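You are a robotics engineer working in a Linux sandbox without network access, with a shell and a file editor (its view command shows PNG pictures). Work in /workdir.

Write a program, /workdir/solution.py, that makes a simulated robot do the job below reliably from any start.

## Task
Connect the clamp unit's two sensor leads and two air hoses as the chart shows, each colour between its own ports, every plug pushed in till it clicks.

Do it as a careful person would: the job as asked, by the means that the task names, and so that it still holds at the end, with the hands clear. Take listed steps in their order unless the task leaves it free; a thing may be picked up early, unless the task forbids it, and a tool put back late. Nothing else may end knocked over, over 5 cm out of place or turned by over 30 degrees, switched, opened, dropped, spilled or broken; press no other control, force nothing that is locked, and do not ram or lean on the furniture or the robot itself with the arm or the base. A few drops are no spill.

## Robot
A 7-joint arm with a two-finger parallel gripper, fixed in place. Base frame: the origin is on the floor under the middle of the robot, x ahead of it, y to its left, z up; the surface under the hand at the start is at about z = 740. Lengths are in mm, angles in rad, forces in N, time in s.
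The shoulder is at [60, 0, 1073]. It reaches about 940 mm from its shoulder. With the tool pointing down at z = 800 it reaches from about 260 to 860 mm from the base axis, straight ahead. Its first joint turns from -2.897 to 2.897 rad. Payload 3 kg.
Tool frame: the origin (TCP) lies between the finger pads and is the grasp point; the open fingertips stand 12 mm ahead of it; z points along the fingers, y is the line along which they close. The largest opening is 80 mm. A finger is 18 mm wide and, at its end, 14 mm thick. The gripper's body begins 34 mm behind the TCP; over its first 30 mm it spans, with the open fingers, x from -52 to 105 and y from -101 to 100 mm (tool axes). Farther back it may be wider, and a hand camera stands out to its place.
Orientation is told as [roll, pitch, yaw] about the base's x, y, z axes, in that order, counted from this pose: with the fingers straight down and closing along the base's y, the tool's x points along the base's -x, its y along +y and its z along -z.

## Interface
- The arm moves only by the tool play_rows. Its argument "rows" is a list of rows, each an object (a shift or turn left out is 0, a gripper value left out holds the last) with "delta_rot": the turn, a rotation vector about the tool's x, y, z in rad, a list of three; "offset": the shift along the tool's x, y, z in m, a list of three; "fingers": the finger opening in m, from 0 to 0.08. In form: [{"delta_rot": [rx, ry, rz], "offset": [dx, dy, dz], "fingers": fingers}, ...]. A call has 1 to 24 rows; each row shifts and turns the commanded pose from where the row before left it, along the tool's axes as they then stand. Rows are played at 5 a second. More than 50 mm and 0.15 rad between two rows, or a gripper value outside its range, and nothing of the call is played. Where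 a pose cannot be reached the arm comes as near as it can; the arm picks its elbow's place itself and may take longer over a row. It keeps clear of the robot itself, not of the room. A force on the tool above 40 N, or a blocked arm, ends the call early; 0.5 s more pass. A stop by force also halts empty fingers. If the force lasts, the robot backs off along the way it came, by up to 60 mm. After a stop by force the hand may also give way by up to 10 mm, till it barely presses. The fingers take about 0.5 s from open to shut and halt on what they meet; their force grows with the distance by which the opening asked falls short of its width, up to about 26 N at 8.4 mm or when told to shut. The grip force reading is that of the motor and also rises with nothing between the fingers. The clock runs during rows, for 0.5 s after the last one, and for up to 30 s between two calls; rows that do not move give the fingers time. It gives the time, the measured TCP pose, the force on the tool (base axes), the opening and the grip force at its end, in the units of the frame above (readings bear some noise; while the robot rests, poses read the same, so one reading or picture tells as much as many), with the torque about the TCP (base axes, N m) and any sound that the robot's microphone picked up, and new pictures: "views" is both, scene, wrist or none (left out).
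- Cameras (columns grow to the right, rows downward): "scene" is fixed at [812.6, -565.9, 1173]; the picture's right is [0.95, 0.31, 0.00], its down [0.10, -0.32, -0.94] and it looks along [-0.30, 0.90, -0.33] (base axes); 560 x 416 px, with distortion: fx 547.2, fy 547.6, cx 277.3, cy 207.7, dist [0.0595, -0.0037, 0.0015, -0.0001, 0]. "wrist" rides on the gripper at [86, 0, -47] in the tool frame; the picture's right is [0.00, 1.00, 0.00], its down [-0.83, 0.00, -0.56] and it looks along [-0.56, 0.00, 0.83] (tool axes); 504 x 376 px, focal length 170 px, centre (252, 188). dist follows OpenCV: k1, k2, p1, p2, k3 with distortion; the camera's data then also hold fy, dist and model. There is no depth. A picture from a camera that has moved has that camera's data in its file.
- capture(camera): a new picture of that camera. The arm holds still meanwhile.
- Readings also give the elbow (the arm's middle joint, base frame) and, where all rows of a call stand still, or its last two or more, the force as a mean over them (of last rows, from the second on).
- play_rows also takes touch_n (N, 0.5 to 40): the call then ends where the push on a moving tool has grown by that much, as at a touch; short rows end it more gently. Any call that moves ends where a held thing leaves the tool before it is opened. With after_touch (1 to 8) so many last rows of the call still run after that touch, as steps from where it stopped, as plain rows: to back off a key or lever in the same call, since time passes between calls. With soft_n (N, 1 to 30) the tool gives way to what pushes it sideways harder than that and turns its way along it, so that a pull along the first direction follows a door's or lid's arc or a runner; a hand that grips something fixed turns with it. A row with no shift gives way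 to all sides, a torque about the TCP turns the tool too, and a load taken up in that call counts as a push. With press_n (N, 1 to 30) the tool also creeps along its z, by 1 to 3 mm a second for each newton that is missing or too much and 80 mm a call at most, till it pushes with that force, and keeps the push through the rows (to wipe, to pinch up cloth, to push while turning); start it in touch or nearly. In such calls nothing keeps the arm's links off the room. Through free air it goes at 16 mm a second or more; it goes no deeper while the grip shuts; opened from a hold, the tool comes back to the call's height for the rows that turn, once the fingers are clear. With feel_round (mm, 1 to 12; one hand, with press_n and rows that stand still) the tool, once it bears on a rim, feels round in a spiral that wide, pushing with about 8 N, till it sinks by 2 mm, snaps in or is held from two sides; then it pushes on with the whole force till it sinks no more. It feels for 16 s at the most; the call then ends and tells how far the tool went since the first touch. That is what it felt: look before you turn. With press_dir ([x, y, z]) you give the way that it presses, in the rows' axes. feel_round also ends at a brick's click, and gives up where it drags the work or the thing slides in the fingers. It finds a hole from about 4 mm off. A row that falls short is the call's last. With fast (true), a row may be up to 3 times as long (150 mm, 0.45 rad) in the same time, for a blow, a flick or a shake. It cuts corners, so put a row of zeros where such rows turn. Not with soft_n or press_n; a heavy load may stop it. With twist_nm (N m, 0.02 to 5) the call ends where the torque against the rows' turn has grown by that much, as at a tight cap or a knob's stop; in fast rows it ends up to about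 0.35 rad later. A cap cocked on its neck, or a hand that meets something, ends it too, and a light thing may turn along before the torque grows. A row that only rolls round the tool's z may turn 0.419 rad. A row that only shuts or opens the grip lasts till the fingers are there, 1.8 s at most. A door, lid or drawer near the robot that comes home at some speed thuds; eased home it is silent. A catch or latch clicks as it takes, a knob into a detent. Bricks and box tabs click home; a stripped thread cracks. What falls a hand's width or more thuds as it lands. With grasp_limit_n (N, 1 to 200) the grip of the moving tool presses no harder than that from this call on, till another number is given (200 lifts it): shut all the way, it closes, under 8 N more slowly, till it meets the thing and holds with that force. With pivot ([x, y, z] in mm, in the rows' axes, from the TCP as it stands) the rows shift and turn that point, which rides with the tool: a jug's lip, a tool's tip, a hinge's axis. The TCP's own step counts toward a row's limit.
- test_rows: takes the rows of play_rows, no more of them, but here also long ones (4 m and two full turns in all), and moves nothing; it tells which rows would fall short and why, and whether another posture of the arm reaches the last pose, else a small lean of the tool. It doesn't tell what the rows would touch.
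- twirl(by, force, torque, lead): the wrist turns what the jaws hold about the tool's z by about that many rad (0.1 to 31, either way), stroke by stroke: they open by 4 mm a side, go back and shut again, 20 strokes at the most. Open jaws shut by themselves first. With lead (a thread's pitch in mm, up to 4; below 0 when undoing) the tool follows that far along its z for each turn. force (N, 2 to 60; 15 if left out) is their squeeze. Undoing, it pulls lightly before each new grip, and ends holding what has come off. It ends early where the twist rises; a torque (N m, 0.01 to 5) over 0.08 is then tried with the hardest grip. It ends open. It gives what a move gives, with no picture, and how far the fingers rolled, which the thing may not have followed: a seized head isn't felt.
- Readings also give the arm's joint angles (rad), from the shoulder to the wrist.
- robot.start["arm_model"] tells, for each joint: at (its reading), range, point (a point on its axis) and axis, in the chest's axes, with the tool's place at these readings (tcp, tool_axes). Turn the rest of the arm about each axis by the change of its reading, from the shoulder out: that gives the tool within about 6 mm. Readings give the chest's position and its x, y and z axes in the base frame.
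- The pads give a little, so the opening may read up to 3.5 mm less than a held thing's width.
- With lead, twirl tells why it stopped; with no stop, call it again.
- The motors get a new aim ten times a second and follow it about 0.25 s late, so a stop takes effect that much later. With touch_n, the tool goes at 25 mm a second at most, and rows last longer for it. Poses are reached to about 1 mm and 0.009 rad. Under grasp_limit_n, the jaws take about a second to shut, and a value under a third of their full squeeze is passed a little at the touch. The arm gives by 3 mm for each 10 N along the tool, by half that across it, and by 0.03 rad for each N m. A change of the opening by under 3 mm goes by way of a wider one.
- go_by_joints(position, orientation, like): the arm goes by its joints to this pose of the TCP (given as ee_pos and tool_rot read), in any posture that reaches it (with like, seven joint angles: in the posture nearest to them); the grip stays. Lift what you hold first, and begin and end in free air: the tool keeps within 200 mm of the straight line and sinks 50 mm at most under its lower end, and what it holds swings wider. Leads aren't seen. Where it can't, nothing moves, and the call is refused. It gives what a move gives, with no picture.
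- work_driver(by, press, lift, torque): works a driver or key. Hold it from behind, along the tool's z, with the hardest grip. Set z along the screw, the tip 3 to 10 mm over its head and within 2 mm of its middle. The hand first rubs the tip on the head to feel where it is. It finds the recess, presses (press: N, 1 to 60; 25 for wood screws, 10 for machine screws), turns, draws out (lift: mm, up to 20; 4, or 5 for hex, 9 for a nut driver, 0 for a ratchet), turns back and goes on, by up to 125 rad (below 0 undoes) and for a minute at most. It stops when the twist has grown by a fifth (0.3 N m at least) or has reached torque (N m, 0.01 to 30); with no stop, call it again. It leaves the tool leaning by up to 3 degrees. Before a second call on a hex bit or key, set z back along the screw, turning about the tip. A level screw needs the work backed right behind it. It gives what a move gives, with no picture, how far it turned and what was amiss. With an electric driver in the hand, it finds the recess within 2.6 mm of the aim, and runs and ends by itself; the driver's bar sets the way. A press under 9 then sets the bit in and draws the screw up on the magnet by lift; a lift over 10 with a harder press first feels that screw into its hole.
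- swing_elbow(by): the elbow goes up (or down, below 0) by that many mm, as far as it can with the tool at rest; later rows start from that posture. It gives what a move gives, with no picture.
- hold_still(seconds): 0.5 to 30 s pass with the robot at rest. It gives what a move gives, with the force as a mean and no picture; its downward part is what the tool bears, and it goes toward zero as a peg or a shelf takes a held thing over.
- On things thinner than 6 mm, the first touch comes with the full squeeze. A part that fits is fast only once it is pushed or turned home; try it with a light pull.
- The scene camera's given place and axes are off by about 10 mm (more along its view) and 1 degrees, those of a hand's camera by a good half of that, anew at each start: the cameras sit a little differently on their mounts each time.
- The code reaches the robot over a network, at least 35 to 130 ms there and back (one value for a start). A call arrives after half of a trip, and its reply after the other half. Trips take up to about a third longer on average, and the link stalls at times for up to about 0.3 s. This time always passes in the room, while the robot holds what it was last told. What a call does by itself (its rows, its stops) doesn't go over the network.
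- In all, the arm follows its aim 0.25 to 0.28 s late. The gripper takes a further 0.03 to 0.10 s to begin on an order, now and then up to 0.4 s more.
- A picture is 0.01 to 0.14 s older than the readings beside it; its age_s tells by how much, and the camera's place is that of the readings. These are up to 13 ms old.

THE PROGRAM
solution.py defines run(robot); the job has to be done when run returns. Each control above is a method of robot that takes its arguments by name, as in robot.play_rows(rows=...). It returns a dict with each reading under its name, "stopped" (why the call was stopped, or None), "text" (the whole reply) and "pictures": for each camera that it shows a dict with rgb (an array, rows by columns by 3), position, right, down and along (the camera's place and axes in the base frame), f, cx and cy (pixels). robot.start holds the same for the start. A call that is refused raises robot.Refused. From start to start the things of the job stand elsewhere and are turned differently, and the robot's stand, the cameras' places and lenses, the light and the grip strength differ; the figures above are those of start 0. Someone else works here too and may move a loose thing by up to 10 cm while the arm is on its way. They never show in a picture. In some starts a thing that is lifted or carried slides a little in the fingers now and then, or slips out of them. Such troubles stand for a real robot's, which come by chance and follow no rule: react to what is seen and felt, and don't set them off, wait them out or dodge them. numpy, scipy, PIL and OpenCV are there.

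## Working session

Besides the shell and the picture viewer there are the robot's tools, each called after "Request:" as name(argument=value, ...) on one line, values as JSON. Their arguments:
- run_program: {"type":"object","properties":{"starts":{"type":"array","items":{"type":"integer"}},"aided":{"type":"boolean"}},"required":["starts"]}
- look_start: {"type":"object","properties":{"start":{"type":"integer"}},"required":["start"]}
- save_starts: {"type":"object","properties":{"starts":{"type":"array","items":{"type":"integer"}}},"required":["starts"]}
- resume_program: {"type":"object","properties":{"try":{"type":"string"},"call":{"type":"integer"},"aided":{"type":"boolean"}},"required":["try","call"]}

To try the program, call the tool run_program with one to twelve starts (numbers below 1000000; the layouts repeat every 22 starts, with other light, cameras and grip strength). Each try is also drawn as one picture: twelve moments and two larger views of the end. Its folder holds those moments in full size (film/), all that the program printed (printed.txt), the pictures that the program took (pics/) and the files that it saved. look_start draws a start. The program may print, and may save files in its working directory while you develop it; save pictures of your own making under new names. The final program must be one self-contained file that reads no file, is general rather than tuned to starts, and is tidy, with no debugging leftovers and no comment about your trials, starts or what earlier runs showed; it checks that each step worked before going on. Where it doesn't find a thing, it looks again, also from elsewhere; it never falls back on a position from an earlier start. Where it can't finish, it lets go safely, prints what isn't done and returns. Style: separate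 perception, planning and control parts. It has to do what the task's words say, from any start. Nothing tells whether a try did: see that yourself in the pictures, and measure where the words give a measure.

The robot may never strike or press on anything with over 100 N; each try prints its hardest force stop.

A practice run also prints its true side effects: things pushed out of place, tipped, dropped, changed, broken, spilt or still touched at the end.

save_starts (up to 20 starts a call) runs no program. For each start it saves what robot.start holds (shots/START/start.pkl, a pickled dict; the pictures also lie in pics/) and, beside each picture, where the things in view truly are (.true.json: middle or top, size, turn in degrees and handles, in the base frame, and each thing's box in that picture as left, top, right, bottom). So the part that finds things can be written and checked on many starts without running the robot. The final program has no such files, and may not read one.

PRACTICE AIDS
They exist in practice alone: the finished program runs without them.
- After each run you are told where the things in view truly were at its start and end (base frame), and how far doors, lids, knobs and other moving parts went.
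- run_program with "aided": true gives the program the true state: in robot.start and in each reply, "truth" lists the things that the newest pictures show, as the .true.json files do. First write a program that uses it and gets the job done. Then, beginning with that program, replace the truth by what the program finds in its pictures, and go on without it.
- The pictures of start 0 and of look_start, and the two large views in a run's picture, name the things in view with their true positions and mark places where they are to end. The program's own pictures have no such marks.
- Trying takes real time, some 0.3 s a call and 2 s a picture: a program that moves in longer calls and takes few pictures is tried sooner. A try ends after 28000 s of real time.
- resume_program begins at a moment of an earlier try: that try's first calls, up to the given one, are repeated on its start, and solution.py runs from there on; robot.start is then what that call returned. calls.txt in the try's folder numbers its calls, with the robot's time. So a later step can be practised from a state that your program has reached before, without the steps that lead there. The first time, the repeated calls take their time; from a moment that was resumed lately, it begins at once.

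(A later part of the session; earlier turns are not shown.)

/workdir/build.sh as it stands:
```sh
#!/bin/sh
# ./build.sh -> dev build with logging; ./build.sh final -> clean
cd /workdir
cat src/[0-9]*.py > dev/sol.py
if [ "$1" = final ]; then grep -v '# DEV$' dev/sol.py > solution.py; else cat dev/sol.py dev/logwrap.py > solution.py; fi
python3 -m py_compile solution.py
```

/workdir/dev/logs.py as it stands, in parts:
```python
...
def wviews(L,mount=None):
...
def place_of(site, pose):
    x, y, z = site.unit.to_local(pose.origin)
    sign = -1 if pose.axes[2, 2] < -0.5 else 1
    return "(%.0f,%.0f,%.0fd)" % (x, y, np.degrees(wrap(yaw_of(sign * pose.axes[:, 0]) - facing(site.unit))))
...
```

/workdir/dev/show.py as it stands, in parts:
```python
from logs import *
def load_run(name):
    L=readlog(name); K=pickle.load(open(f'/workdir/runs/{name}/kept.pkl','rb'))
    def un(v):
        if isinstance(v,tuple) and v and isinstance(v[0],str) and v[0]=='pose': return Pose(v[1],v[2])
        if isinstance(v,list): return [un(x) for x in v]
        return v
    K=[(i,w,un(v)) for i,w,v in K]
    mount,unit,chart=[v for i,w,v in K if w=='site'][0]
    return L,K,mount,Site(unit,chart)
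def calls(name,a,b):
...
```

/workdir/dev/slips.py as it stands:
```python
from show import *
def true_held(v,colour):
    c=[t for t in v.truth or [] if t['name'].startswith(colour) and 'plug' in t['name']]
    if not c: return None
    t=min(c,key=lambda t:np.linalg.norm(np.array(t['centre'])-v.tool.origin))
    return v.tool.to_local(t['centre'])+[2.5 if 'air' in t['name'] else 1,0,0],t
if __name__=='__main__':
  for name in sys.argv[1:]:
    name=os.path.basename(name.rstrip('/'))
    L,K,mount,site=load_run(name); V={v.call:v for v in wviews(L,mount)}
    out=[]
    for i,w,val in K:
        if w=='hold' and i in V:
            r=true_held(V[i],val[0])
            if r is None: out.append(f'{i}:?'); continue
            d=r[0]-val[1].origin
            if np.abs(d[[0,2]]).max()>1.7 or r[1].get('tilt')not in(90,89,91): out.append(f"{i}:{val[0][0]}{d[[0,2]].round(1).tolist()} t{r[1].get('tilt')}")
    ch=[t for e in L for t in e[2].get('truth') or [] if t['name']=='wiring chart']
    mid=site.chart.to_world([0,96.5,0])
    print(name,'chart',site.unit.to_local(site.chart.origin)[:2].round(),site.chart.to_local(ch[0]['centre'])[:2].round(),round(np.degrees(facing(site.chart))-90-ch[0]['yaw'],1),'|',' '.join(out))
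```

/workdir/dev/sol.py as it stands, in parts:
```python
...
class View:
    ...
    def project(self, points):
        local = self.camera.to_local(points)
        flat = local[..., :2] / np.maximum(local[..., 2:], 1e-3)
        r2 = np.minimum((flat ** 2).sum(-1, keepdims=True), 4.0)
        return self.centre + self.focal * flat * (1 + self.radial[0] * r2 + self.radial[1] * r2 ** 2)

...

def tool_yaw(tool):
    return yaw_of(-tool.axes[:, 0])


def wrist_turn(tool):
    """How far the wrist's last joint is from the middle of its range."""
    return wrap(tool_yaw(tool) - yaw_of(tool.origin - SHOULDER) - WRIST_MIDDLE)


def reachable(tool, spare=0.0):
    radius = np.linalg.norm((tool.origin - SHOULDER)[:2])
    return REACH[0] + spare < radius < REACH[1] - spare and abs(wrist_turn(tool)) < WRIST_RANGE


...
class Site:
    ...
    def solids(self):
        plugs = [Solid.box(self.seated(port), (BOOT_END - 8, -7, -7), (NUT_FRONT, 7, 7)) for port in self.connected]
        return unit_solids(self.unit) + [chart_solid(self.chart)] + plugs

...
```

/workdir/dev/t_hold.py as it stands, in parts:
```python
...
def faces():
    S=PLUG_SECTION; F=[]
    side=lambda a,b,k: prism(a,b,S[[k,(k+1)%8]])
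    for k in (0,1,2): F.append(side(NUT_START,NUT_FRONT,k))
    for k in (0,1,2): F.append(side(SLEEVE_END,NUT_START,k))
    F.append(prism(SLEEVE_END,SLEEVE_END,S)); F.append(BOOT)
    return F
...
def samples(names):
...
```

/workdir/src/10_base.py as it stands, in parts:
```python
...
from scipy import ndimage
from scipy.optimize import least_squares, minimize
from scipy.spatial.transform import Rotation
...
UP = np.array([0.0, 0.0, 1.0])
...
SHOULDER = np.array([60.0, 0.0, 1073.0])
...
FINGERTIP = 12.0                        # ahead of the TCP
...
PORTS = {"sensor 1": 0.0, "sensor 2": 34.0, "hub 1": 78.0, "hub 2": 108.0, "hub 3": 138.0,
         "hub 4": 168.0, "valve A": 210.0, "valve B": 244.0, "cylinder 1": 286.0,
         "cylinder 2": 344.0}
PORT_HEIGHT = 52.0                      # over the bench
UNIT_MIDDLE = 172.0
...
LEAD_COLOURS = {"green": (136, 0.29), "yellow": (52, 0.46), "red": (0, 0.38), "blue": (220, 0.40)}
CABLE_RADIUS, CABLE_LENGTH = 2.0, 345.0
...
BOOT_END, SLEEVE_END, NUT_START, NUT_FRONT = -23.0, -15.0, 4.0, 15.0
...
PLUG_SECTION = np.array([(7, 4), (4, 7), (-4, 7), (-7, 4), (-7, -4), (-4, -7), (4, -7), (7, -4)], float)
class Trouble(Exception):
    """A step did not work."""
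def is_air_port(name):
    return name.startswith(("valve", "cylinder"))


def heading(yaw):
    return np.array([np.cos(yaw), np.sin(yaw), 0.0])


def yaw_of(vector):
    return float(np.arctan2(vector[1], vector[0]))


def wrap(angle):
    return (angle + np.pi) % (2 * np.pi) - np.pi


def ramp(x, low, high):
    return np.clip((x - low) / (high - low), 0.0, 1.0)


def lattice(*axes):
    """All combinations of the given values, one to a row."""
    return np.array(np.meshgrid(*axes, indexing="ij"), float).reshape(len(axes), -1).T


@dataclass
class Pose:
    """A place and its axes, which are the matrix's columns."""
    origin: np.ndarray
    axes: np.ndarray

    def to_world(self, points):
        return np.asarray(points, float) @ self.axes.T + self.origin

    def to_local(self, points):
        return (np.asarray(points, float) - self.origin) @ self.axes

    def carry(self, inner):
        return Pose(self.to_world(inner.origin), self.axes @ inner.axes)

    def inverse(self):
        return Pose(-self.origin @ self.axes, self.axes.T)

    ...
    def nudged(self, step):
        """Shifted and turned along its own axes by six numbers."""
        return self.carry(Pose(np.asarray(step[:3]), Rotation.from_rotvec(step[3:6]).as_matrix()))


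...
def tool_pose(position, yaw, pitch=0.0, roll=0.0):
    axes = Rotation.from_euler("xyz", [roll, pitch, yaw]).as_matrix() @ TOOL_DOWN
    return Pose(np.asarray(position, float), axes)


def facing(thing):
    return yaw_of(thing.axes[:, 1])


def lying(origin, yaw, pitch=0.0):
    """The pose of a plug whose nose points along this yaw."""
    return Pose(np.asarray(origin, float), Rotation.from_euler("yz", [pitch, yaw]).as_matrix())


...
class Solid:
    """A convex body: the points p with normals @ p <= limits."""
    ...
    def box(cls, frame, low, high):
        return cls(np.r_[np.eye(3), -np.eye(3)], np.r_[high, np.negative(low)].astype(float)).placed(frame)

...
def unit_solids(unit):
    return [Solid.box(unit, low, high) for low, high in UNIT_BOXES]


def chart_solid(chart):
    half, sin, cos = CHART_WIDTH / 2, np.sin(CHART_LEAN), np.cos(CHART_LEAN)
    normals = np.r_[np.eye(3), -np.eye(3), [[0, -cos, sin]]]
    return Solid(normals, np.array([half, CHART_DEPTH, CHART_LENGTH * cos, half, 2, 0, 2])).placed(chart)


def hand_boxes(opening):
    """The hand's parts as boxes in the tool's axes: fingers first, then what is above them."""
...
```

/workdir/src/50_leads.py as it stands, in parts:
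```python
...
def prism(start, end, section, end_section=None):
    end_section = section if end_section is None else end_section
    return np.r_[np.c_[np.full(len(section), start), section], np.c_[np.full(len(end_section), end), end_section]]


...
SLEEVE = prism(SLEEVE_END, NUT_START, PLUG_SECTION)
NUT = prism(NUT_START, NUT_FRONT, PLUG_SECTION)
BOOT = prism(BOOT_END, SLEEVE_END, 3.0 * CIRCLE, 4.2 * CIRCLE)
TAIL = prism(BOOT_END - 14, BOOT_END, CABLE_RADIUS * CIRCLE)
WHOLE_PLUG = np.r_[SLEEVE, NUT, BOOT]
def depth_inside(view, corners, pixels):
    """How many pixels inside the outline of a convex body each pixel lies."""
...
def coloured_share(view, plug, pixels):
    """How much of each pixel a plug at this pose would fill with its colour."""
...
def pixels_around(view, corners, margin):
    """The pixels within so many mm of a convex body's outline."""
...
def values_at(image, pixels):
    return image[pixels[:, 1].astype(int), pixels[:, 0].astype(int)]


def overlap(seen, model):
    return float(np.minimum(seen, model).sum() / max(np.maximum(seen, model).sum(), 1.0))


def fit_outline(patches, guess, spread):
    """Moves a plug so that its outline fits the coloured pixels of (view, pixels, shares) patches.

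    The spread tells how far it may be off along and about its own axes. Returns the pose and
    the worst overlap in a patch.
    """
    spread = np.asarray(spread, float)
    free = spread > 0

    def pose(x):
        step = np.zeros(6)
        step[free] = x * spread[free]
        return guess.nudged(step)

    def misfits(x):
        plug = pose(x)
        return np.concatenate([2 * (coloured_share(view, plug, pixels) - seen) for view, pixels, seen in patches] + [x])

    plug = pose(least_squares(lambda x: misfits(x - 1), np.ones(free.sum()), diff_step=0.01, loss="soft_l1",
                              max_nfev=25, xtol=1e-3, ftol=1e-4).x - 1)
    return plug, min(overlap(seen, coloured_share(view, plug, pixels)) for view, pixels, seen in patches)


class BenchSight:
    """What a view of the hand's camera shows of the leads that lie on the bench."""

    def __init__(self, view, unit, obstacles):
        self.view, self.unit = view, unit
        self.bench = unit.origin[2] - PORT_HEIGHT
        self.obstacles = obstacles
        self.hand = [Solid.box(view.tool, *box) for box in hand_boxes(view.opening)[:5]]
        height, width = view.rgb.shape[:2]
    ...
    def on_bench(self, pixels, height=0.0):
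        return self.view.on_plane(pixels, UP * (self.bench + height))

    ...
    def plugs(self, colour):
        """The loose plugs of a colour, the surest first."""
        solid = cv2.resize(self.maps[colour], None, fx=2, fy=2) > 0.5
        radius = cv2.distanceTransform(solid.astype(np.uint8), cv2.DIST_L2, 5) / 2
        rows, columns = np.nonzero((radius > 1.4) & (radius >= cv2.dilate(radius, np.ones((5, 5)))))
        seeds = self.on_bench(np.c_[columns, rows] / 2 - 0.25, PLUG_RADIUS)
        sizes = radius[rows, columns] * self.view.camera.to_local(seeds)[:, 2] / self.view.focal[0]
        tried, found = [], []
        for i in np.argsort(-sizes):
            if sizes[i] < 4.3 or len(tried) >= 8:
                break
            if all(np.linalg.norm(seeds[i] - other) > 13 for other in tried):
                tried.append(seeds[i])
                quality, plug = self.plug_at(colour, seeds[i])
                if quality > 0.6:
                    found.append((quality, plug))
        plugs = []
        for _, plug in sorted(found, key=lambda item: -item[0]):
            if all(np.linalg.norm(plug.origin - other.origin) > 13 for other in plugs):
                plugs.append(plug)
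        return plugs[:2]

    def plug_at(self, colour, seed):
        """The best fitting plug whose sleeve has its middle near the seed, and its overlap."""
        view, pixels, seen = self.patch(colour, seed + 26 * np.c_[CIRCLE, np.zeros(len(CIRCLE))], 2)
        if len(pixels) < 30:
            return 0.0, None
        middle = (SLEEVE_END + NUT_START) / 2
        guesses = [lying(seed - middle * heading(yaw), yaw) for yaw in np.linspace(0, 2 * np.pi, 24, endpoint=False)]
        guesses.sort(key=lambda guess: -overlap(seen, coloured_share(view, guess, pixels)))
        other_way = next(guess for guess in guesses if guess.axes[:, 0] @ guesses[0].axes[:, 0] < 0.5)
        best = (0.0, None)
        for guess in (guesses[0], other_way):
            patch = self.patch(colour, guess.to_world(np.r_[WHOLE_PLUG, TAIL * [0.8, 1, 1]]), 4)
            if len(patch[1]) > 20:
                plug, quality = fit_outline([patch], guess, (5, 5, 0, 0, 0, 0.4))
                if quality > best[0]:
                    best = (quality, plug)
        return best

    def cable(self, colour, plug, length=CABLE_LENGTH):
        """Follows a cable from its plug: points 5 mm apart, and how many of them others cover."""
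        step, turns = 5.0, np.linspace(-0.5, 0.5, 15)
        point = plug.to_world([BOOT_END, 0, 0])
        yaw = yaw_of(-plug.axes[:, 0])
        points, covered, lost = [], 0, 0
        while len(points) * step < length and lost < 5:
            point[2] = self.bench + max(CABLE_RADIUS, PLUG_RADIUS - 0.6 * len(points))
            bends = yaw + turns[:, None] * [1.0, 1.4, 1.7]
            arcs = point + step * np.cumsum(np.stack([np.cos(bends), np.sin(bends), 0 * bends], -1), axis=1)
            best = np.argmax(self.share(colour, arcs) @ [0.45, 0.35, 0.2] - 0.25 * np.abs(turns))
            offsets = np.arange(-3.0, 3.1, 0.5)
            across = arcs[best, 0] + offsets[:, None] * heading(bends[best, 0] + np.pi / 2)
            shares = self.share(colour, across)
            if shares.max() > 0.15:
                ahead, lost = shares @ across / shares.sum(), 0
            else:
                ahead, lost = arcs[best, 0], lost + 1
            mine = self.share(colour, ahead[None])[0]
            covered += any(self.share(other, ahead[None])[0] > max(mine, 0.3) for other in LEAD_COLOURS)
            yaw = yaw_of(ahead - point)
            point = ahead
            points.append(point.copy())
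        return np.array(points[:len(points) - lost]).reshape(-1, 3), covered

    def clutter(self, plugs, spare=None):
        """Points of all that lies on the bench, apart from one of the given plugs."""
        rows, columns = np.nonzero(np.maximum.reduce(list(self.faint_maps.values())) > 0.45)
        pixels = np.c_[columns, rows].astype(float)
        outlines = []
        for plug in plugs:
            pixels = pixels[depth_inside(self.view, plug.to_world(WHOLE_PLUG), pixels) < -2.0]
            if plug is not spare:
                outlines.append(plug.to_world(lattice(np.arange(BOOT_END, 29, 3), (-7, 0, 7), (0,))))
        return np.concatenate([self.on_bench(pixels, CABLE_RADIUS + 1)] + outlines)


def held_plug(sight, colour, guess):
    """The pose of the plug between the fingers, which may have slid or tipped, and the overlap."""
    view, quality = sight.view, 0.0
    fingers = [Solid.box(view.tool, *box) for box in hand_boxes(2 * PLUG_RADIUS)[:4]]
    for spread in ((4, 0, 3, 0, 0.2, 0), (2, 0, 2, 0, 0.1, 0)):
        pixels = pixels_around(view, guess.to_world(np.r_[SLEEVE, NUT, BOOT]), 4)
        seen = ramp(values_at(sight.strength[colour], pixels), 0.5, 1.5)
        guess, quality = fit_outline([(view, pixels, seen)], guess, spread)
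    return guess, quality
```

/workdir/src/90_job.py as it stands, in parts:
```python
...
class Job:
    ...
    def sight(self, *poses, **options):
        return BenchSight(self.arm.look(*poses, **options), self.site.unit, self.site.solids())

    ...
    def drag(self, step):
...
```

```bash
cd /workdir && python3 - <<'E'
p='src/50_leads.py'; s=open(p).read()
s=s[:s.index("def held_plug")]+'''# The faces of a held plug that the hand's camera sees, from far to near; bevels shorten them.
PLUG_FACES = ([prism(start, end, PLUG_SECTION[k:k + 2])
               for start, end in ((NUT_START - 1, NUT_FRONT - 0.5), (SLEEVE_END + 1, NUT_START - 1))
               for k in range(3)] + [prism(SLEEVE_END + 1, SLEEVE_END + 1, PLUG_SECTION), BOOT])


def fit_shading(view, guess, spread):
    """Moves a plug so that each of its faces, and each sector round it, is of one even shade."""
    def pose(x):
        return guess.nudged([*x[:3] * spread[:3], 0, x[3] * spread[3], 0])

    def misfits(x):
        layers = sectors
        for face in PLUG_FACES:
            cover = ramp(depth_inside(view, pose(x).to_world(face), pixels), -1, 1)[:, None]
            layers = np.c_[layers * (1 - cover), cover]
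        shades = np.linalg.solve(layers.T @ layers + 0.01 * np.eye(layers.shape[1]), layers.T @ seen)
        return np.r_[8 * (layers @ shades - seen).ravel(), x]

    pixels = pixels_around(view, guess.to_world(np.r_[SLEEVE, NUT]), 1.5)
    pixels = pixels[depth_inside(view, guess.to_world(TAIL * [1, 1.6, 1.6]), pixels) < 0]
    seen = values_at(view.rgb, pixels)
    seen = seen / max(np.percentile(seen.max(1), 80), 1.0)
    across, down = (pixels - view.project(guess.to_world([-5, 0, 0]))).T
    sectors = np.eye(10)[np.round(np.arctan2(across, down) * 10 / (2 * np.pi)).astype(int) % 10]
    return pose(least_squares(lambda x: misfits(x - 1), np.ones(4), diff_step=0.01, loss="soft_l1",
                              max_nfev=20, xtol=1e-3, ftol=1e-4).x - 1)


def held_plug(sight, colour, guess):
    """The pose of the plug between the fingers, which may have slid or tipped, and the overlap."""
    view = sight.view
    pixels = pixels_around(view, guess.to_world(WHOLE_PLUG), 8)
    seen = ramp(values_at(sight.strength[colour], pixels), 0.5, 1.5)
    plug = max((guess.nudged([x, 0, z, 0, 0, 0]) for x, z in lattice(np.arange(-9, 13, 1.5), (-3, 0, 3))),
               key=lambda plug: (overlap(seen, coloured_share(view, plug, pixels))
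                                 - 0.02 * abs(plug.origin[2] - guess.origin[2])))
    for _ in range(2):
        plug = fit_shading(view, plug, np.array([2, 0.5, 1.5, 0.05]))
    pixels = pixels_around(view, plug.to_world(WHOLE_PLUG), 1)
    seen = ramp(values_at(sight.strength[colour], pixels), 0.5, 1.5)
    return plug, overlap(seen, coloured_share(view, plug, pixels))


'''
open(p,'w').write(s)
E
./build.sh; cd dev; cat > t_hold2.py <<'E'
from t_hold import samples,glob,os,np,time,sys
from show import *
S=samples([os.path.basename(p) for a in sys.argv[1:] for p in glob.glob('../runs/'+a)]); E=[]
t0=time.time()
for name,i,v,c,held,tr,t,site in S:
    p,q=held_plug(BenchSight(v,site.unit,site.solids()),c,v.tool.carry(held))
    h=v.tool.inverse().carry(p); tip=np.degrees(np.arcsin(p.axes[2,0]))
    e=np.r_[h.origin-tr,tip-(t['tilt']-90),t['tilt']-90,q]; E.append(e)
    if abs(e[0])>2 or abs(e[2])>1.3 or abs(e[4])>2 or abs(e[3])>4 or q<0.8: print(name,i,c,e.round(2),(held.origin-tr).round(1))
E=np.array(E); print(len(E),(time.time()-t0)/len(E)); print(E.mean(0).round(2),E.std(0).round(2))
for c in LEAD_COLOURS: m=[s[3]==c for s in S]; print(c,E[m].mean(0).round(2),E[m].std(0).round(2))
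E
python3 t_hold2.py '00[89]*'
```

```text
009_start3 37 yellow [-2.51  0.05  0.85  0.    0.    0.86] [-2.5 -0.   1.6]
009_start3 53 green [ 1.01  0.22 -0.12 -1.8   3.    0.93] [-0.  -0.   0.7]
009_start9 98 green [-0.43  0.62 -0.43 -2.62  6.    0.94] [-1.6  0.4 -2. ]
009_start1 192 red [-5.05  0.61  3.16  5.53  0.    0.92] [9.3 0.2 0.2]
009_start19 63 yellow [-0.24  0.51  0.11 -3.27  5.    0.92] [-1.   0.2 -0. ]
009_start16 21 green [-0.67  0.38  0.29 -1.37  4.    0.92] [ 0.1 -0.4  0.4]
009_start16 125 yellow [-0.03  0.2  -0.07 -4.42  3.    0.95] [-1.4 -0.5 -1.2]
009_start6 21 yellow [ 0.31  0.68 -1.15 -5.28  5.    0.93] [-0.8  0.4 -0.1]
009_start6 96 blue [ 1.47  0.25 -2.14 -1.14  0.    0.86] [ 0.7 -0.  -0.8]
71 0.584731293396211
[ 0.12  0.35 -0.19 -0.87  0.51  0.92] [0.94 0.39 0.75 1.47 1.37 0.02]
green [ 0.44  0.43 -0.43 -1.47  0.79  0.92] [0.57 0.37 0.56 0.98 1.79 0.01]
yellow [-0.03  0.32 -0.31 -1.81  0.74  0.92] [0.91 0.4  0.59 1.4  1.74 0.02]
red [-0.4   0.37  0.36  0.39  0.35  0.92] [1.31 0.4  0.87 1.45 0.59 0.01]
blue [ 0.47  0.26 -0.36 -0.36  0.06  0.9 ] [0.47 0.38 0.66 0.66 0.43 0.03]
```

```bash
cd /workdir && python3 - <<'E'
p='src/50_leads.py'; s=open(p).read()
old=s[s.index("        other_way = next("):s.index("    def cable(self")]
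new='''        other_way = next(guess for guess in guesses if guess.axes[:, 0] @ guesses[0].axes[:, 0] < 0.0)
        best = (0.0, None)
        for guess in (guesses[0], other_way):
            patch = self.patch(colour, guess.to_world(np.r_[WHOLE_PLUG, TAIL * [0.8, 1, 1]]), 4)
            if len(patch[1]) > 20:
                plug, quality = fit_outline(*patch, guess)
                quality += 0.02 * (len(self.cable(colour, plug, 40)[0]) - 8)
                if quality > best[0]:
                    best = (quality, plug)
        return best

'''
s=s.replace(old,new)
s=s.replace('''"""The best fitting plug whose sleeve has its middle near the seed, and its overlap."""''','''"""How well the best plug with its sleeve at the seed and a cable behind it fits, and that plug."""''')
s=s.replace("if quality > 0.6:","if quality > 0.52:")
old=s[s.index("def fit_outline"):s.index("class BenchSight")]
new='''def fit_outline(view, pixels, seen, guess):
    """Shifts and turns a lying plug so that its outline fits the seen colour; also gives the overlap."""
    def pose(x):
        return guess.nudged([5 * x[0], 5 * x[1], 0, 0, 0, 0.4 * x[2]])

    def misfits(x):
        return np.r_[2 * (coloured_share(view, pose(x), pixels) - seen), x]

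    plug = pose(solve(misfits, 3))
    return plug, overlap(seen, coloured_share(view, plug, pixels))


'''
s=s.replace(old,new)
s=s.replace('''def fit_outline''','''def solve(misfits, count):
    """The numbers, of the order of 1, that make the misfits least."""
    return least_squares(lambda x: misfits(x - 10), np.full(count, 10.0), diff_step=0.001, loss="soft_l1",
                         max_nfev=25, xtol=1e-4, ftol=1e-4).x - 10


def fit_outline''')
s=s.replace('''    return pose(least_squares(lambda x: misfits(x - 1), np.ones(4), diff_step=0.01, loss="soft_l1",
                              max_nfev=20, xtol=1e-3, ftol=1e-4).x - 1)''','''    return pose(solve(misfits, 4))''')
old=s[s.index("    def clutter("):s.index("# The faces of a held plug")]
new='''    def cable_points(self, colour, plugs):
        """Points of a colour's cable, apart from its plugs."""
        rows, columns = np.nonzero(self.faint_maps[colour] > 0.4)
        pixels = np.c_[columns, rows].astype(float)
        for plug in plugs:
            pixels = pixels[depth_inside(self.view, plug.to_world(WHOLE_PLUG), pixels) < -2.0]
        points = self.on_bench(pixels, CABLE_RADIUS + 0.5)
        return points[np.unique(np.round(points[:, :2] / 2.5), axis=0, return_index=True)[1]]

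    def leads(self, loose):
        """What lies of each lead, given how many loose plugs it has."""
        leads = {}
        for colour, count in loose.items():
            plugs = self.plugs(colour)[:count] if count else []
            traces = [self.cable(colour, plug) for plug in plugs]
            leads[colour] = Lead(plugs, [cable for cable, _ in traces], sum(covered for _, covered in traces),
                                 self.cable_points(colour, plugs))
        return leads

    def cable_under(self, colour, tool):
        """The tool's pose, shifted and turned so that the cable under it runs between its fingers."""
        points = self.cable_points(colour, [])
        along, across, _ = at_height(tool_pose(tool.origin, tool_yaw(tool)), self.bench).to_local(points).T
        lines = lattice(np.arange(-12, 12.1, 0.5), np.arange(-0.8, 0.81, 0.04))
        near = np.abs(along) < 14
        gaps = np.abs(across[near] - lines[:, :1] - along[near] * np.tan(lines[:, 1:])) * np.cos(lines[:, 1:])
        votes = ramp(gaps, 4.5, 0.0).sum(1)
        offset, slant = lines[np.argmax(votes - 0.1 * np.abs(lines[:, 0]))]
        if votes.max() < 7:
            return None
        return tool_pose(tool.origin + offset * tool.axes[:, 1], tool_yaw(tool) - slant, tool_pitch(tool))

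    def seat_fit(self, colour, seat):
        """How far out of its port the plug of a colour shows, and the overlap there."""
        pixels = pixels_around(self.view, seat.to_world(WHOLE_PLUG), 2)
        seen = ramp(values_at(self.strength[colour], pixels), 0.5, 1.5)
        fits = [(overlap(seen, coloured_share(self.view, seat.nudged([-out, 0, 0, 0, 0, 0]), pixels)), out)
                for out in np.arange(-3, 14, 0.5)]
        return max(fits)[::-1]


'''
s=s.replace(old,new)
s=s.replace('''class BenchSight:''','''@dataclass
class Lead:
    """A lead as it lies: its loose plugs, the cable behind each, and points all over its cable."""
    plugs: list
    cables: list
    covered: int                        # how much of it lies under other leads
    points: np.ndarray


class BenchSight:''')
open(p,'w').write(s)

p='src/10_base.py'; s=open(p).read()
s=s.replace('''def facing(thing):''','''def tool_yaw(tool):
    return yaw_of(-tool.axes[:, 0])


def tool_pitch(tool):
    return float(np.arcsin(tool.axes[2, 0]))


def at_height(pose, height):
    return pose.moved(UP * (height - pose.origin[2]))


def facing(thing):''')
s=s.replace("least_squares, minimize","least_squares")
open(p,'w').write(s)
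E
cat > src/60_plan.py <<'E'
# ======================================================================================
# Planning
# ======================================================================================

WRIST_BEHIND, WRIST_ASIDE = 207.0, 88.0     # from the TCP: along the tool, and towards the shoulder
WRIST_REACH, NEAREST = 703.0, 300.0         # from the shoulder; the TCP from the shoulder's axis
WRIST_MIDDLE, WRIST_RANGE = 0.785, 2.7      # of the tool's yaw less its bearing from the shoulder
PITCHES = (0.0, -0.12, -0.24)               # the tool leans back to reach farther
OPENING = 24.0                              # of the fingers, to go round a plug or a cable
GRIP_BEHIND = 4.0                           # the TCP behind a held plug's middle
HOVER = 30.0                                # over a grip, for a close look
DRAG_LIFT = 17.0                            # of the fingers while they draw a cable
MARGIN = 6.0                                # between the hand and the equipment


def box_points(low, high, step):
    """Points on a box's faces."""
    points = lattice(*[np.linspace(a, b, int(np.ceil((b - a) / step)) + 1) for a, b in zip(low, high)])
    return points[(np.isclose(points, low) | np.isclose(points, high)).any(1)]


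HAND_POINTS = np.concatenate([box_points(low, high, 12.0 if high[2] > -60 else 30.0)
                              for low, high in hand_boxes(OPENING)])
PLUG_POINTS = box_points((BOOT_END, -7, -7), (NUT_FRONT + 13, 7, 7), 7.0)


def wrist_turn(tool):
    """How far the wrist's last joint is from the middle of its range."""
    return wrap(tool_yaw(tool) - yaw_of(tool.origin - SHOULDER) - WRIST_MIDDLE)


def reachable(tool, spare=0.0):
    along = tool.axes[:, 2]
    wrist = tool.origin - WRIST_BEHIND * along - SHOULDER
    aside = wrist - (wrist @ along) * along
    wrist = wrist - WRIST_ASIDE * aside / np.linalg.norm(aside)
    return (np.linalg.norm(wrist) < WRIST_REACH - spare and abs(wrist_turn(tool)) < WRIST_RANGE
            and np.linalg.norm((tool.origin - SHOULDER)[:2]) > NEAREST)


def glide(start, goal, step=25.0):
    """Poses on the straight way to the goal, turning the way round that the wrist allows."""
    shift, tip = goal.origin - start.origin, tool_pitch(goal) - tool_pitch(start)
    turn = (wrist_turn(goal) - wrist_turn(start)
            + wrap(yaw_of(goal.origin - SHOULDER) - yaw_of(start.origin - SHOULDER)))
    count = int(np.ceil(max(np.linalg.norm(shift) / step, np.hypot(turn, tip) / 0.13, 1)))
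    return [tool_pose(start.origin + share * shift, tool_yaw(start) + share * turn, tool_pitch(start) + share * tip)
            for share in np.arange(1, count) / count] + [goal]


@dataclass
class Site:
    """The equipment on the bench, the wiring that is asked for, and the colour in each port so far."""
    unit: Pose
    chart: Pose
    wiring: dict
    connected: dict = field(default_factory=dict)

    @property
    def bench(self):
        return self.unit.origin[2] - PORT_HEIGHT

    def free_ports(self, colour):
        return [port for port in self.wiring[colour] if port not in self.connected]

    def before(self, place, yaw=0.0, pitch=0.0, roll=0.0):
        return tool_pose(self.unit.to_world(place), facing(self.unit) + yaw, pitch, roll)

    def over_bench(self, place, yaw, pitch, gap):
        """The tool's pose with the fingers' lowest corner so far over the bench."""
        return at_height(tool_pose(place, yaw, pitch),
                         self.bench + gap + FINGERTIP * np.cos(pitch) + 9 * abs(np.sin(pitch)))

    def seated(self, port, out=0.0):
        """The pose of a plug in a port, or so far out of it."""
        return lying(self.unit.to_world([PORTS[port], -NUT_FRONT - out, 0]), facing(self.unit))

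    def solids(self):
        plugs = [Solid.box(self.seated(port), (BOOT_END - 8, -7, -7), (NUT_FRONT, 7, 7)) for port in self.connected]
        return unit_solids(self.unit) + [chart_solid(self.chart)] + plugs

    def clearance(self, tools, held=None):
        """The least distance of the hand, and of a plug in it, from the equipment."""
        points = HAND_POINTS if held is None else np.r_[HAND_POINTS, held.to_world(PLUG_POINTS)]
        points = np.concatenate([tool.to_world(points) for tool in tools])
        return min(solid.distance(points).min() for solid in self.solids())

    def route(self, start, goal, height, held=None):
        """A clear way that rises to at least this height, crosses the bench and ends over the goal."""
        depths = [self.unit.to_local(tool.origin)[1] for tool in (start, goal)]
        for rise in (0, 25, 60, 120):
            first, last = (at_height(tool, max(height + rise, tool.origin[2])) for tool in (start, goal))
            needed = min(MARGIN, self.clearance([first, last], held)) - 0.5
            for lane in (-50, -90, -130):
                corners = [tool.moved(self.unit.axes[:, 1] * min(lane - depth, 0))
                           for tool, depth in zip((first, last), depths)]
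                way = glide(first, corners[0]) + glide(*corners) + glide(corners[1], last)
                if needed > 0 and self.clearance(way, held) >= needed:
                    return [first] + way
        raise Trouble("there is no clear way for the hand")

    def lookout_over(self, plugs):
        """A pose from which the hand's camera sees these plugs from near by."""
        x, y, _ = np.mean([self.unit.to_local(plug.origin) for plug in plugs], axis=0)
        poses = (self.before((x, y - back, 105)) for back in np.arange(45, 300, 20))
        return next((pose for pose in poses if reachable(pose) and self.clearance([pose]) > 15), None)


@dataclass
class Grasp:
    """Take a plug and put it into a port."""
    colour: str
    plug: Pose
    port: str
    tool: Pose
    cost: float


@dataclass
class Drag:
    """Pinch a cable and draw its plug towards where it can be taken."""
    colour: str
    plug: Pose
    tool: Pose
    goal: Pose
    cost: float


@dataclass
class Clutter:
    """Points of what lies on the bench."""
    cables: np.ndarray
    plugs: np.ndarray

    @classmethod
    def of(cls, leads, apart_from=None):
        plugs = [plug.to_world(PLUG_POINTS) for lead in leads for plug in lead.plugs if plug is not apart_from]
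        none = [np.zeros((0, 3))]
        return cls(np.concatenate(none + [lead.points for lead in leads]), np.concatenate(none + plugs))

    def under(self, tool):
        """How many points of cables, and of plugs, lie under or between the open fingers."""
        flat = tool_pose(tool.origin, tool_yaw(tool))
        return [int((np.abs(flat.to_local(points)[:, :2]) < (11, OPENING / 2 + 16)).all(1).sum())
                for points in (self.cables, self.plugs)]


def gaps_to(points, line):
    """Each point's distance on the bench from the nearest of the line's points."""
    return np.linalg.norm(points[:, None, :2] - line[:, :2], axis=2).min(1, initial=np.inf)


def best_grip(site, plug, clutter, spare=0.0):
    """The cost and the tool's pose of the best grip on a plug; no pose if there is none.

    The fingers stay above cables that lie under them.
    """
    options = []
    for turn, pitch in lattice((0.0, 0.15, -0.15, 0.3, -0.3, 0.42, -0.42), PITCHES):
        pose = (plug.to_world([-GRIP_BEHIND, 0, 0]), yaw_of(plug.axes[:, 0]) + turn, pitch)
        cables, plugs = clutter.under(site.over_bench(*pose, 0))
        cost = 45 * abs(turn) + 60 * abs(pitch) + 5 * np.sqrt(cables) + 50 * np.sqrt(plugs)
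        options.append((cost, site.over_bench(*pose, 4.8 if cables > 2 else 2.0 + 4 * pitch)))
    for cost, tool in sorted(options, key=lambda option: option[0]):
        if reachable(tool, spare) and site.clearance([tool]) > MARGIN + spare - 1:
            return cost, tool
    return np.inf, None


def best_pinch(site, cable, indices, clutter, avoid):
    """The cost, the tool's pose and the index of the best pinch on a stretch of cable, or None."""
    options = []
    for i in indices[indices < len(cable) - 3]:
        yaw = yaw_of(cable[i - 2] - cable[i + 2])
        bend = abs(wrap(yaw_of(cable[i - 3] - cable[i]) - yaw_of(cable[i] - cable[i + 3])))
        others = replace(clutter, cables=clutter.cables[gaps_to(clutter.cables, cable[max(i - 6, 0):i + 7]) > 6])
        cables, plugs = others.under(tool_pose(cable[i], yaw))
        cost = (0.6 * i + 10 * bend + 12 * np.sqrt(cables) + 50 * np.sqrt(plugs)
                + 20 * (gaps_to(np.reshape(avoid, (-1, 3)), cable[i:i + 1]) < 20).sum())
        options += [(cost + 15 * min(abs(turn), 0.6) + 60 * abs(pitch), site.over_bench(cable[i], yaw + turn, pitch, 0.5), i)
                    for turn, pitch in lattice((0.0, 0.2, -0.2, np.pi), PITCHES)]
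    options.sort(key=lambda option: option[0])
    return next((option for option in options
                 if reachable(option[1], 2) and site.clearance([option[1]]) > MARGIN + 3), None)


def trail(plug, pinch, shift, leash=0.0):
    """A plug's last pose and its track, as the cable that it trails on is drawn along a line."""
    track = [plug.origin[:2]]
    leash = max(leash, np.linalg.norm(pinch[:2] - track[0]))
    for share in np.linspace(0.1, 1, 10):
        hand = (pinch + share * shift)[:2]
        away = track[-1] - hand
        track.append(hand + away * min(1.0, leash / max(np.hypot(*away), 1.0)))
    track = np.c_[track, np.full(len(track), plug.origin[2])]
    moved = np.linalg.norm(track[-1] - track[0]) > 5
    return lying(track[-1], yaw_of(away)) if moved else plug, track


def drag_options(site, leads, colour, index, port, pinch):
    """The drags from one pinch: a first price, the tool's goal, and what would become of the plug."""
    cost, tool, i = pinch
    lead = leads[colour]
    plug, slack = lead.plugs[index], CABLE_LENGTH - 5.0 * i
    anchors = [site.seated(name).origin for name in site.wiring[colour] if name in site.connected]
    others = Clutter.of([other for other in leads.values() if other is not lead])
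    for distance, turn in lattice((40, 65, 90, 120, 160, 200, 250, 310), np.linspace(-1.8, 1.8, 13)):
        shift = -distance * heading(facing(site.unit) + turn)
        hand = tool.origin + shift
        drawn, track = trail(plug, tool.origin, shift)
        x, y, _ = site.unit.to_local(drawn.origin)
        if (drawn is plug or y < -160 or site.unit.to_local(hand)[1] < -250
                or any(np.linalg.norm(hand - anchor) > slack - 30 for anchor in anchors)):
            continue
        mates = [trail(mate, tool.origin, shift, slack - 130)[0] for mate in lead.plugs if mate is not plug]
        bunching = sum(max(38 - np.linalg.norm(mate.origin - drawn.origin), 0) for mate in mates)
        swept = (gaps_to(others.cables, np.r_[track, np.linspace(tool.origin, hand, 11)]) < 14).sum()
        askew = abs(wrap(yaw_of(drawn.axes[:, 0]) - facing(site.unit)))
        price = (cost + 0.05 * distance + 0.02 * abs(x - PORTS[port]) + 0.15 * max(y + 50, 0) + 8 * askew
                 + 5 * bunching + 1.5 * np.sqrt(swept))
        swing = wrap(yaw_of(drawn.origin - hand) - yaw_of(plug.origin - tool.origin))
        around = replace(others, plugs=np.concatenate([others.plugs] + [mate.to_world(PLUG_POINTS) for mate in mates]))
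        yield price, tool, tool_pose(hand, tool_yaw(tool) + swing, tool_pitch(tool)), drawn, track, around


def plan_drag(site, leads, colour, index, port, avoid):
    """The best drag for one plug; None if there is none."""
    plug, cable = leads[colour].plugs[index], leads[colour].cables[index]
    clutter = Clutter.of(leads.values())
    pinches = [best_pinch(site, cable, np.arange(*stretch), clutter, avoid) for stretch in ((3, 10), (10, 20), (20, 37))]
    options = [option for pinch in pinches if pinch for option in drag_options(site, leads, colour, index, port, pinch)]
    best = None
    for price, tool, goal, drawn, track, around in sorted(options, key=lambda option: option[0]):
        if best is not None and 30 + price > best.cost:
            break
        gaps = np.min([solid.distance(track) for solid in site.solids()], axis=0)
        if reachable(goal) and gaps.min() > min(gaps[0], 12) - 1:
            cost = 30 + price + min(best_grip(site, drawn, around, 18)[0], 60)
            if (best is None or cost < best.cost) and site.clearance(glide(tool, goal)) > MARGIN - 2:
                best = Drag(colour, plug, tool, goal, cost)
    return best


def assign_ports(site, plugs, ports):
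    """Pairs plugs (by index) with ports so that the lead won't cross itself; the leading plug is first."""
    across = [site.unit.to_local(plug.origin)[0] for plug in plugs]
    order, ports = np.argsort(across), sorted(ports, key=PORTS.get)
    if np.mean(across) < np.mean([PORTS[port] for port in ports]):
        order, ports = order[::-1], ports[::-1]
    return list(zip(order, ports))


def plan_step(site, leads, colour, failures, avoid):
    """The cheapest next step with one lead; None if there is none. Failed grasps speak for a drag."""
    steps = []
    for rank, (index, port) in enumerate(assign_ports(site, leads[colour].plugs, site.free_ports(colour))):
        plug = leads[colour].plugs[index]
        cost, tool = best_grip(site, plug, Clutter.of(leads.values(), plug), 3)
        options = [Grasp(colour, plug, port, tool, cost + 25 * failures)] if tool is not None else []
        if not options or options[0].cost > 35:
            options.append(plan_drag(site, leads, colour, index, port, avoid))
        steps += [replace(step, cost=step.cost + 80 * rank) for step in options if step is not None]
        if any(step.cost < 80 for step in steps):
            break
    return min(steps, key=lambda step: step.cost, default=None)


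def next_colours(site, setbacks):
    """The leads to choose from: one that is begun, else those of the first kind that is still loose."""
    def urgency(colour):
        return setbacks[colour] // 5, len(site.free_ports(colour)), is_air_port(site.wiring[colour][0])

    waiting = [colour for colour in site.wiring if site.free_ports(colour)]
    return [colour for colour in waiting if urgency(colour) == min(map(urgency, waiting))]


def choose_step(site, leads, steps):
    """Of the steps for several leads: the lead on top first, then the one nearer to the unit."""
    def cost(step):
        away = abs(site.unit.to_local(step.plug.origin)[0] - UNIT_MIDDLE)
        missing = len(site.free_ports(step.colour)) - len(leads[step.colour].plugs)
        return 0.15 * step.cost + 10 * min(leads[step.colour].covered, 6) + 0.2 * away + 40 * missing

    return min(steps, key=cost)


E
cat > dev/t3.py <<'E'
from show import *
import time
W={'yellow':['sensor 1','hub 3'],'green':['sensor 2','hub 1'],'red':['valve B','cylinder 1'],'blue':['valve A','cylinder 2']}
for name,call,conn in eval(sys.argv[1]):
    L,K,mount,site=load_run(name); site.connected={p:c for c in conn for p in W[c]}
    v=[v for v in wviews(L,mount) if v.call==call][0]
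    t0=time.time(); S=BenchSight(v,site.unit,site.solids()); leads=S.leads({c:len(site.free_ports(c)) for c in W}); print(name,call,round(time.time()-t0,1))
    for c in W:
        if not leads[c].plugs: continue
        t0=time.time(); st=plan_step(site,leads,c,0,[])
        print('  ',c,[place_of(site,p) for p in leads[c].plugs],[len(e) for e in leads[c].cables],leads[c].covered,type(st).__name__,st and (place_of(site,st.tool),round(tool_pitch(st.tool),2),round(st.cost)),isinstance(st,Drag) and place_of(site,st.goal),round(time.time()-t0,2))
E
sed -i "s/return L,K,mount,Site(unit,chart)/return L,K,mount,Site(unit,chart,W)/; s/^def load_run/W={'yellow':['sensor 1','hub 3'],'green':['sensor 2','hub 1'],'red':['valve B','cylinder 1'],'blue':['valve A','cylinder 2']}\ndef load_run/" dev/show.py
./build.sh; cd dev; grep -h "ends" ../runs/009_start{9,13,6}/notes.txt | cut -c1-110 | grep -E "red|blue" | head -30 | cut -d' ' -f1-5; python3 t3.py "[('009_start8',141,['yellow','green','blue']),('009_start16',134,['yellow','green']),('009_start16',144,['yellow','green']),('009_start9',12,[]),('009_start13',12,[]),('009_start3',12,[]),('008_start0',77,['yellow','green'])]"
```

```text
12 ends colour=green at=['(-92,50,33d)', '(-133,21,34d)']
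12 ends colour=yellow at=['(-162,-73,5d)', '(-212,-77,6d)']
28 ends colour=yellow at=['(-103,-101,68d)'] covered=0
44 ends colour=green at=['(-134,22,38d)', '(-94,52,35d)']
53 ends colour=green at=['(-94,51,36d)', '(-133,22,44d)']
63 ends colour=green at=['(-198,-35,36d)', '(-94,48,7d)']
73 ends colour=green at=['(-112,-95,-10d)', '(-178,-96,1d)']
89 ends colour=green at=['(-166,-92,66d)'] covered=0
106 ends colour=red at=['(590,-75,6d)', '(541,-82,8d)']
106 ends colour=blue at=['(463,37,-36d)', '(423,67,-35d)']
116 ends colour=red at=['(590,-76,6d)', '(541,-83,8d)']
116 ends colour=blue at=['(449,-46,3d)', '(393,-65,6d)']
132 ends colour=blue at=['(435,-45,-55d)'] covered=0
142 ends colour=blue at=['(440,-105,-54d)'] covered=0
159 ends colour=red at=['(590,-76,6d)', '(541,-83,8d)']
169 ends colour=red at=['(538,-116,12d)', '(590,-76,11d)']
185 ends colour=red at=['(486,-95,-69d)'] covered=0
12 ends colour=green at=['(-82,75,-10d)', '(-131,84,-8d)']
12 ends colour=yellow at=['(-153,150,-23d)'] covered=0
17 ends colour=green at=['(-82,75,-11d)', '(-131,84,-9d)']
17 ends colour=yellow at=['(-153,150,-28d)'] covered=0
33 ends colour=yellow at=['(-133,24,51d)'] covered=0
49 ends colour=green at=['(-80,79,10d)', '(-133,78,20d)']
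65 ends colour=green at=['(-111,19,33d)'] covered=0
82 ends colour=red at=['(566,15,6d)', '(516,9,8d)']
82 ends colour=blue at=['(444,157,-31d)', '(489,134,-27d)']
98 ends colour=red at=['(481,-35,-55d)'] covered=0
114 ends colour=blue at=['(444,157,-34d)', '(489,134,-27d)']
127 ends colour=blue at=['(528,-107,55d)', '(527,-130,39d)']
137 ends colour=blue at=['(533,-110,26d)', '(524,-145,1d)']
009_start8 141 0.6
   red ['(470,100,-15d)', '(422,114,-15d)'] [47, 17] 0 Drag ('(401,-69,82d)', -0.24, 243) (438,-122,97d) 2.44
009_start16 134 0.9
   red ['(562,123,-35d)', '(604,93,-37d)'] [32, 69] 5 Drag ('(493,34,-35d)', 0.0, 128) (561,-65,8d) 1.4
   blue ['(512,105,0d)', '(462,100,4d)'] [69, 69] 2 Grasp ('(462,96,-4d)', -0.12, 14) False 0.01
009_start16 144 1.0
   red ['(494,-60,-37d)', '(510,-60,-63d)'] [69, 69] 8 Drag ('(410,-213,68d)', 0.0, 228) (494,-246,97d) 1.55
   blue ['(430,-96,-17d)', '(446,-96,-52d)'] [25, 27] 4 Drag ('(406,-165,-12d)', 0.0, 81) (316,-171,-57d) 1.23
009_start9 12 0.9
   yellow ['(-162,-73,5d)', '(-212,-77,6d)'] [30, 30] 0 Grasp ('(-162,-76,5d)', 0.0, 0) False 0.01
   green ['(-92,50,33d)', '(-133,21,34d)'] [69, 69] 0 Drag ('(1,-77,16d)', 0.0, 79) (-124,-176,-32d) 1.07
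009_start13 12 0.8
   yellow ['(-153,150,-23d)'] [68] 0 Grasp ('(-155,146,-23d)', 0.0, 0) False 0.01
   green ['(-82,75,-10d)', '(-131,84,-9d)'] [69, 69] 0 Grasp ('(-83,72,14d)', 0.0, 19) False 0.02
   blue ['(443,155,-31d)'] [0] 0 NoneType None False 0.01
009_start3 12 1.1
   yellow ['(-178,-17,-22d)', '(-242,7,-16d)'] [69, 69] 0 Grasp ('(-179,-20,-22d)', 0.0, 17) False 0.01
   green ['(-170,73,-27d)', '(-127,48,-29d)'] [69, 25] 5 Grasp ('(-129,44,-29d)', 0.0, 0) False 0.01
008_start0 77 1.1
   red ['(505,58,2d)', '(455,55,5d)'] [69, 69] 0 Drag ('(456,-38,5d)', 0.0, 49) (456,-158,5d) 0.65
   blue ['(334,-37,-32d)', '(375,-66,-34d)'] [69, 69] 0 Drag ('(288,-101,-37d)', 0.0, 42) (325,-154,-1d) 0.62
```

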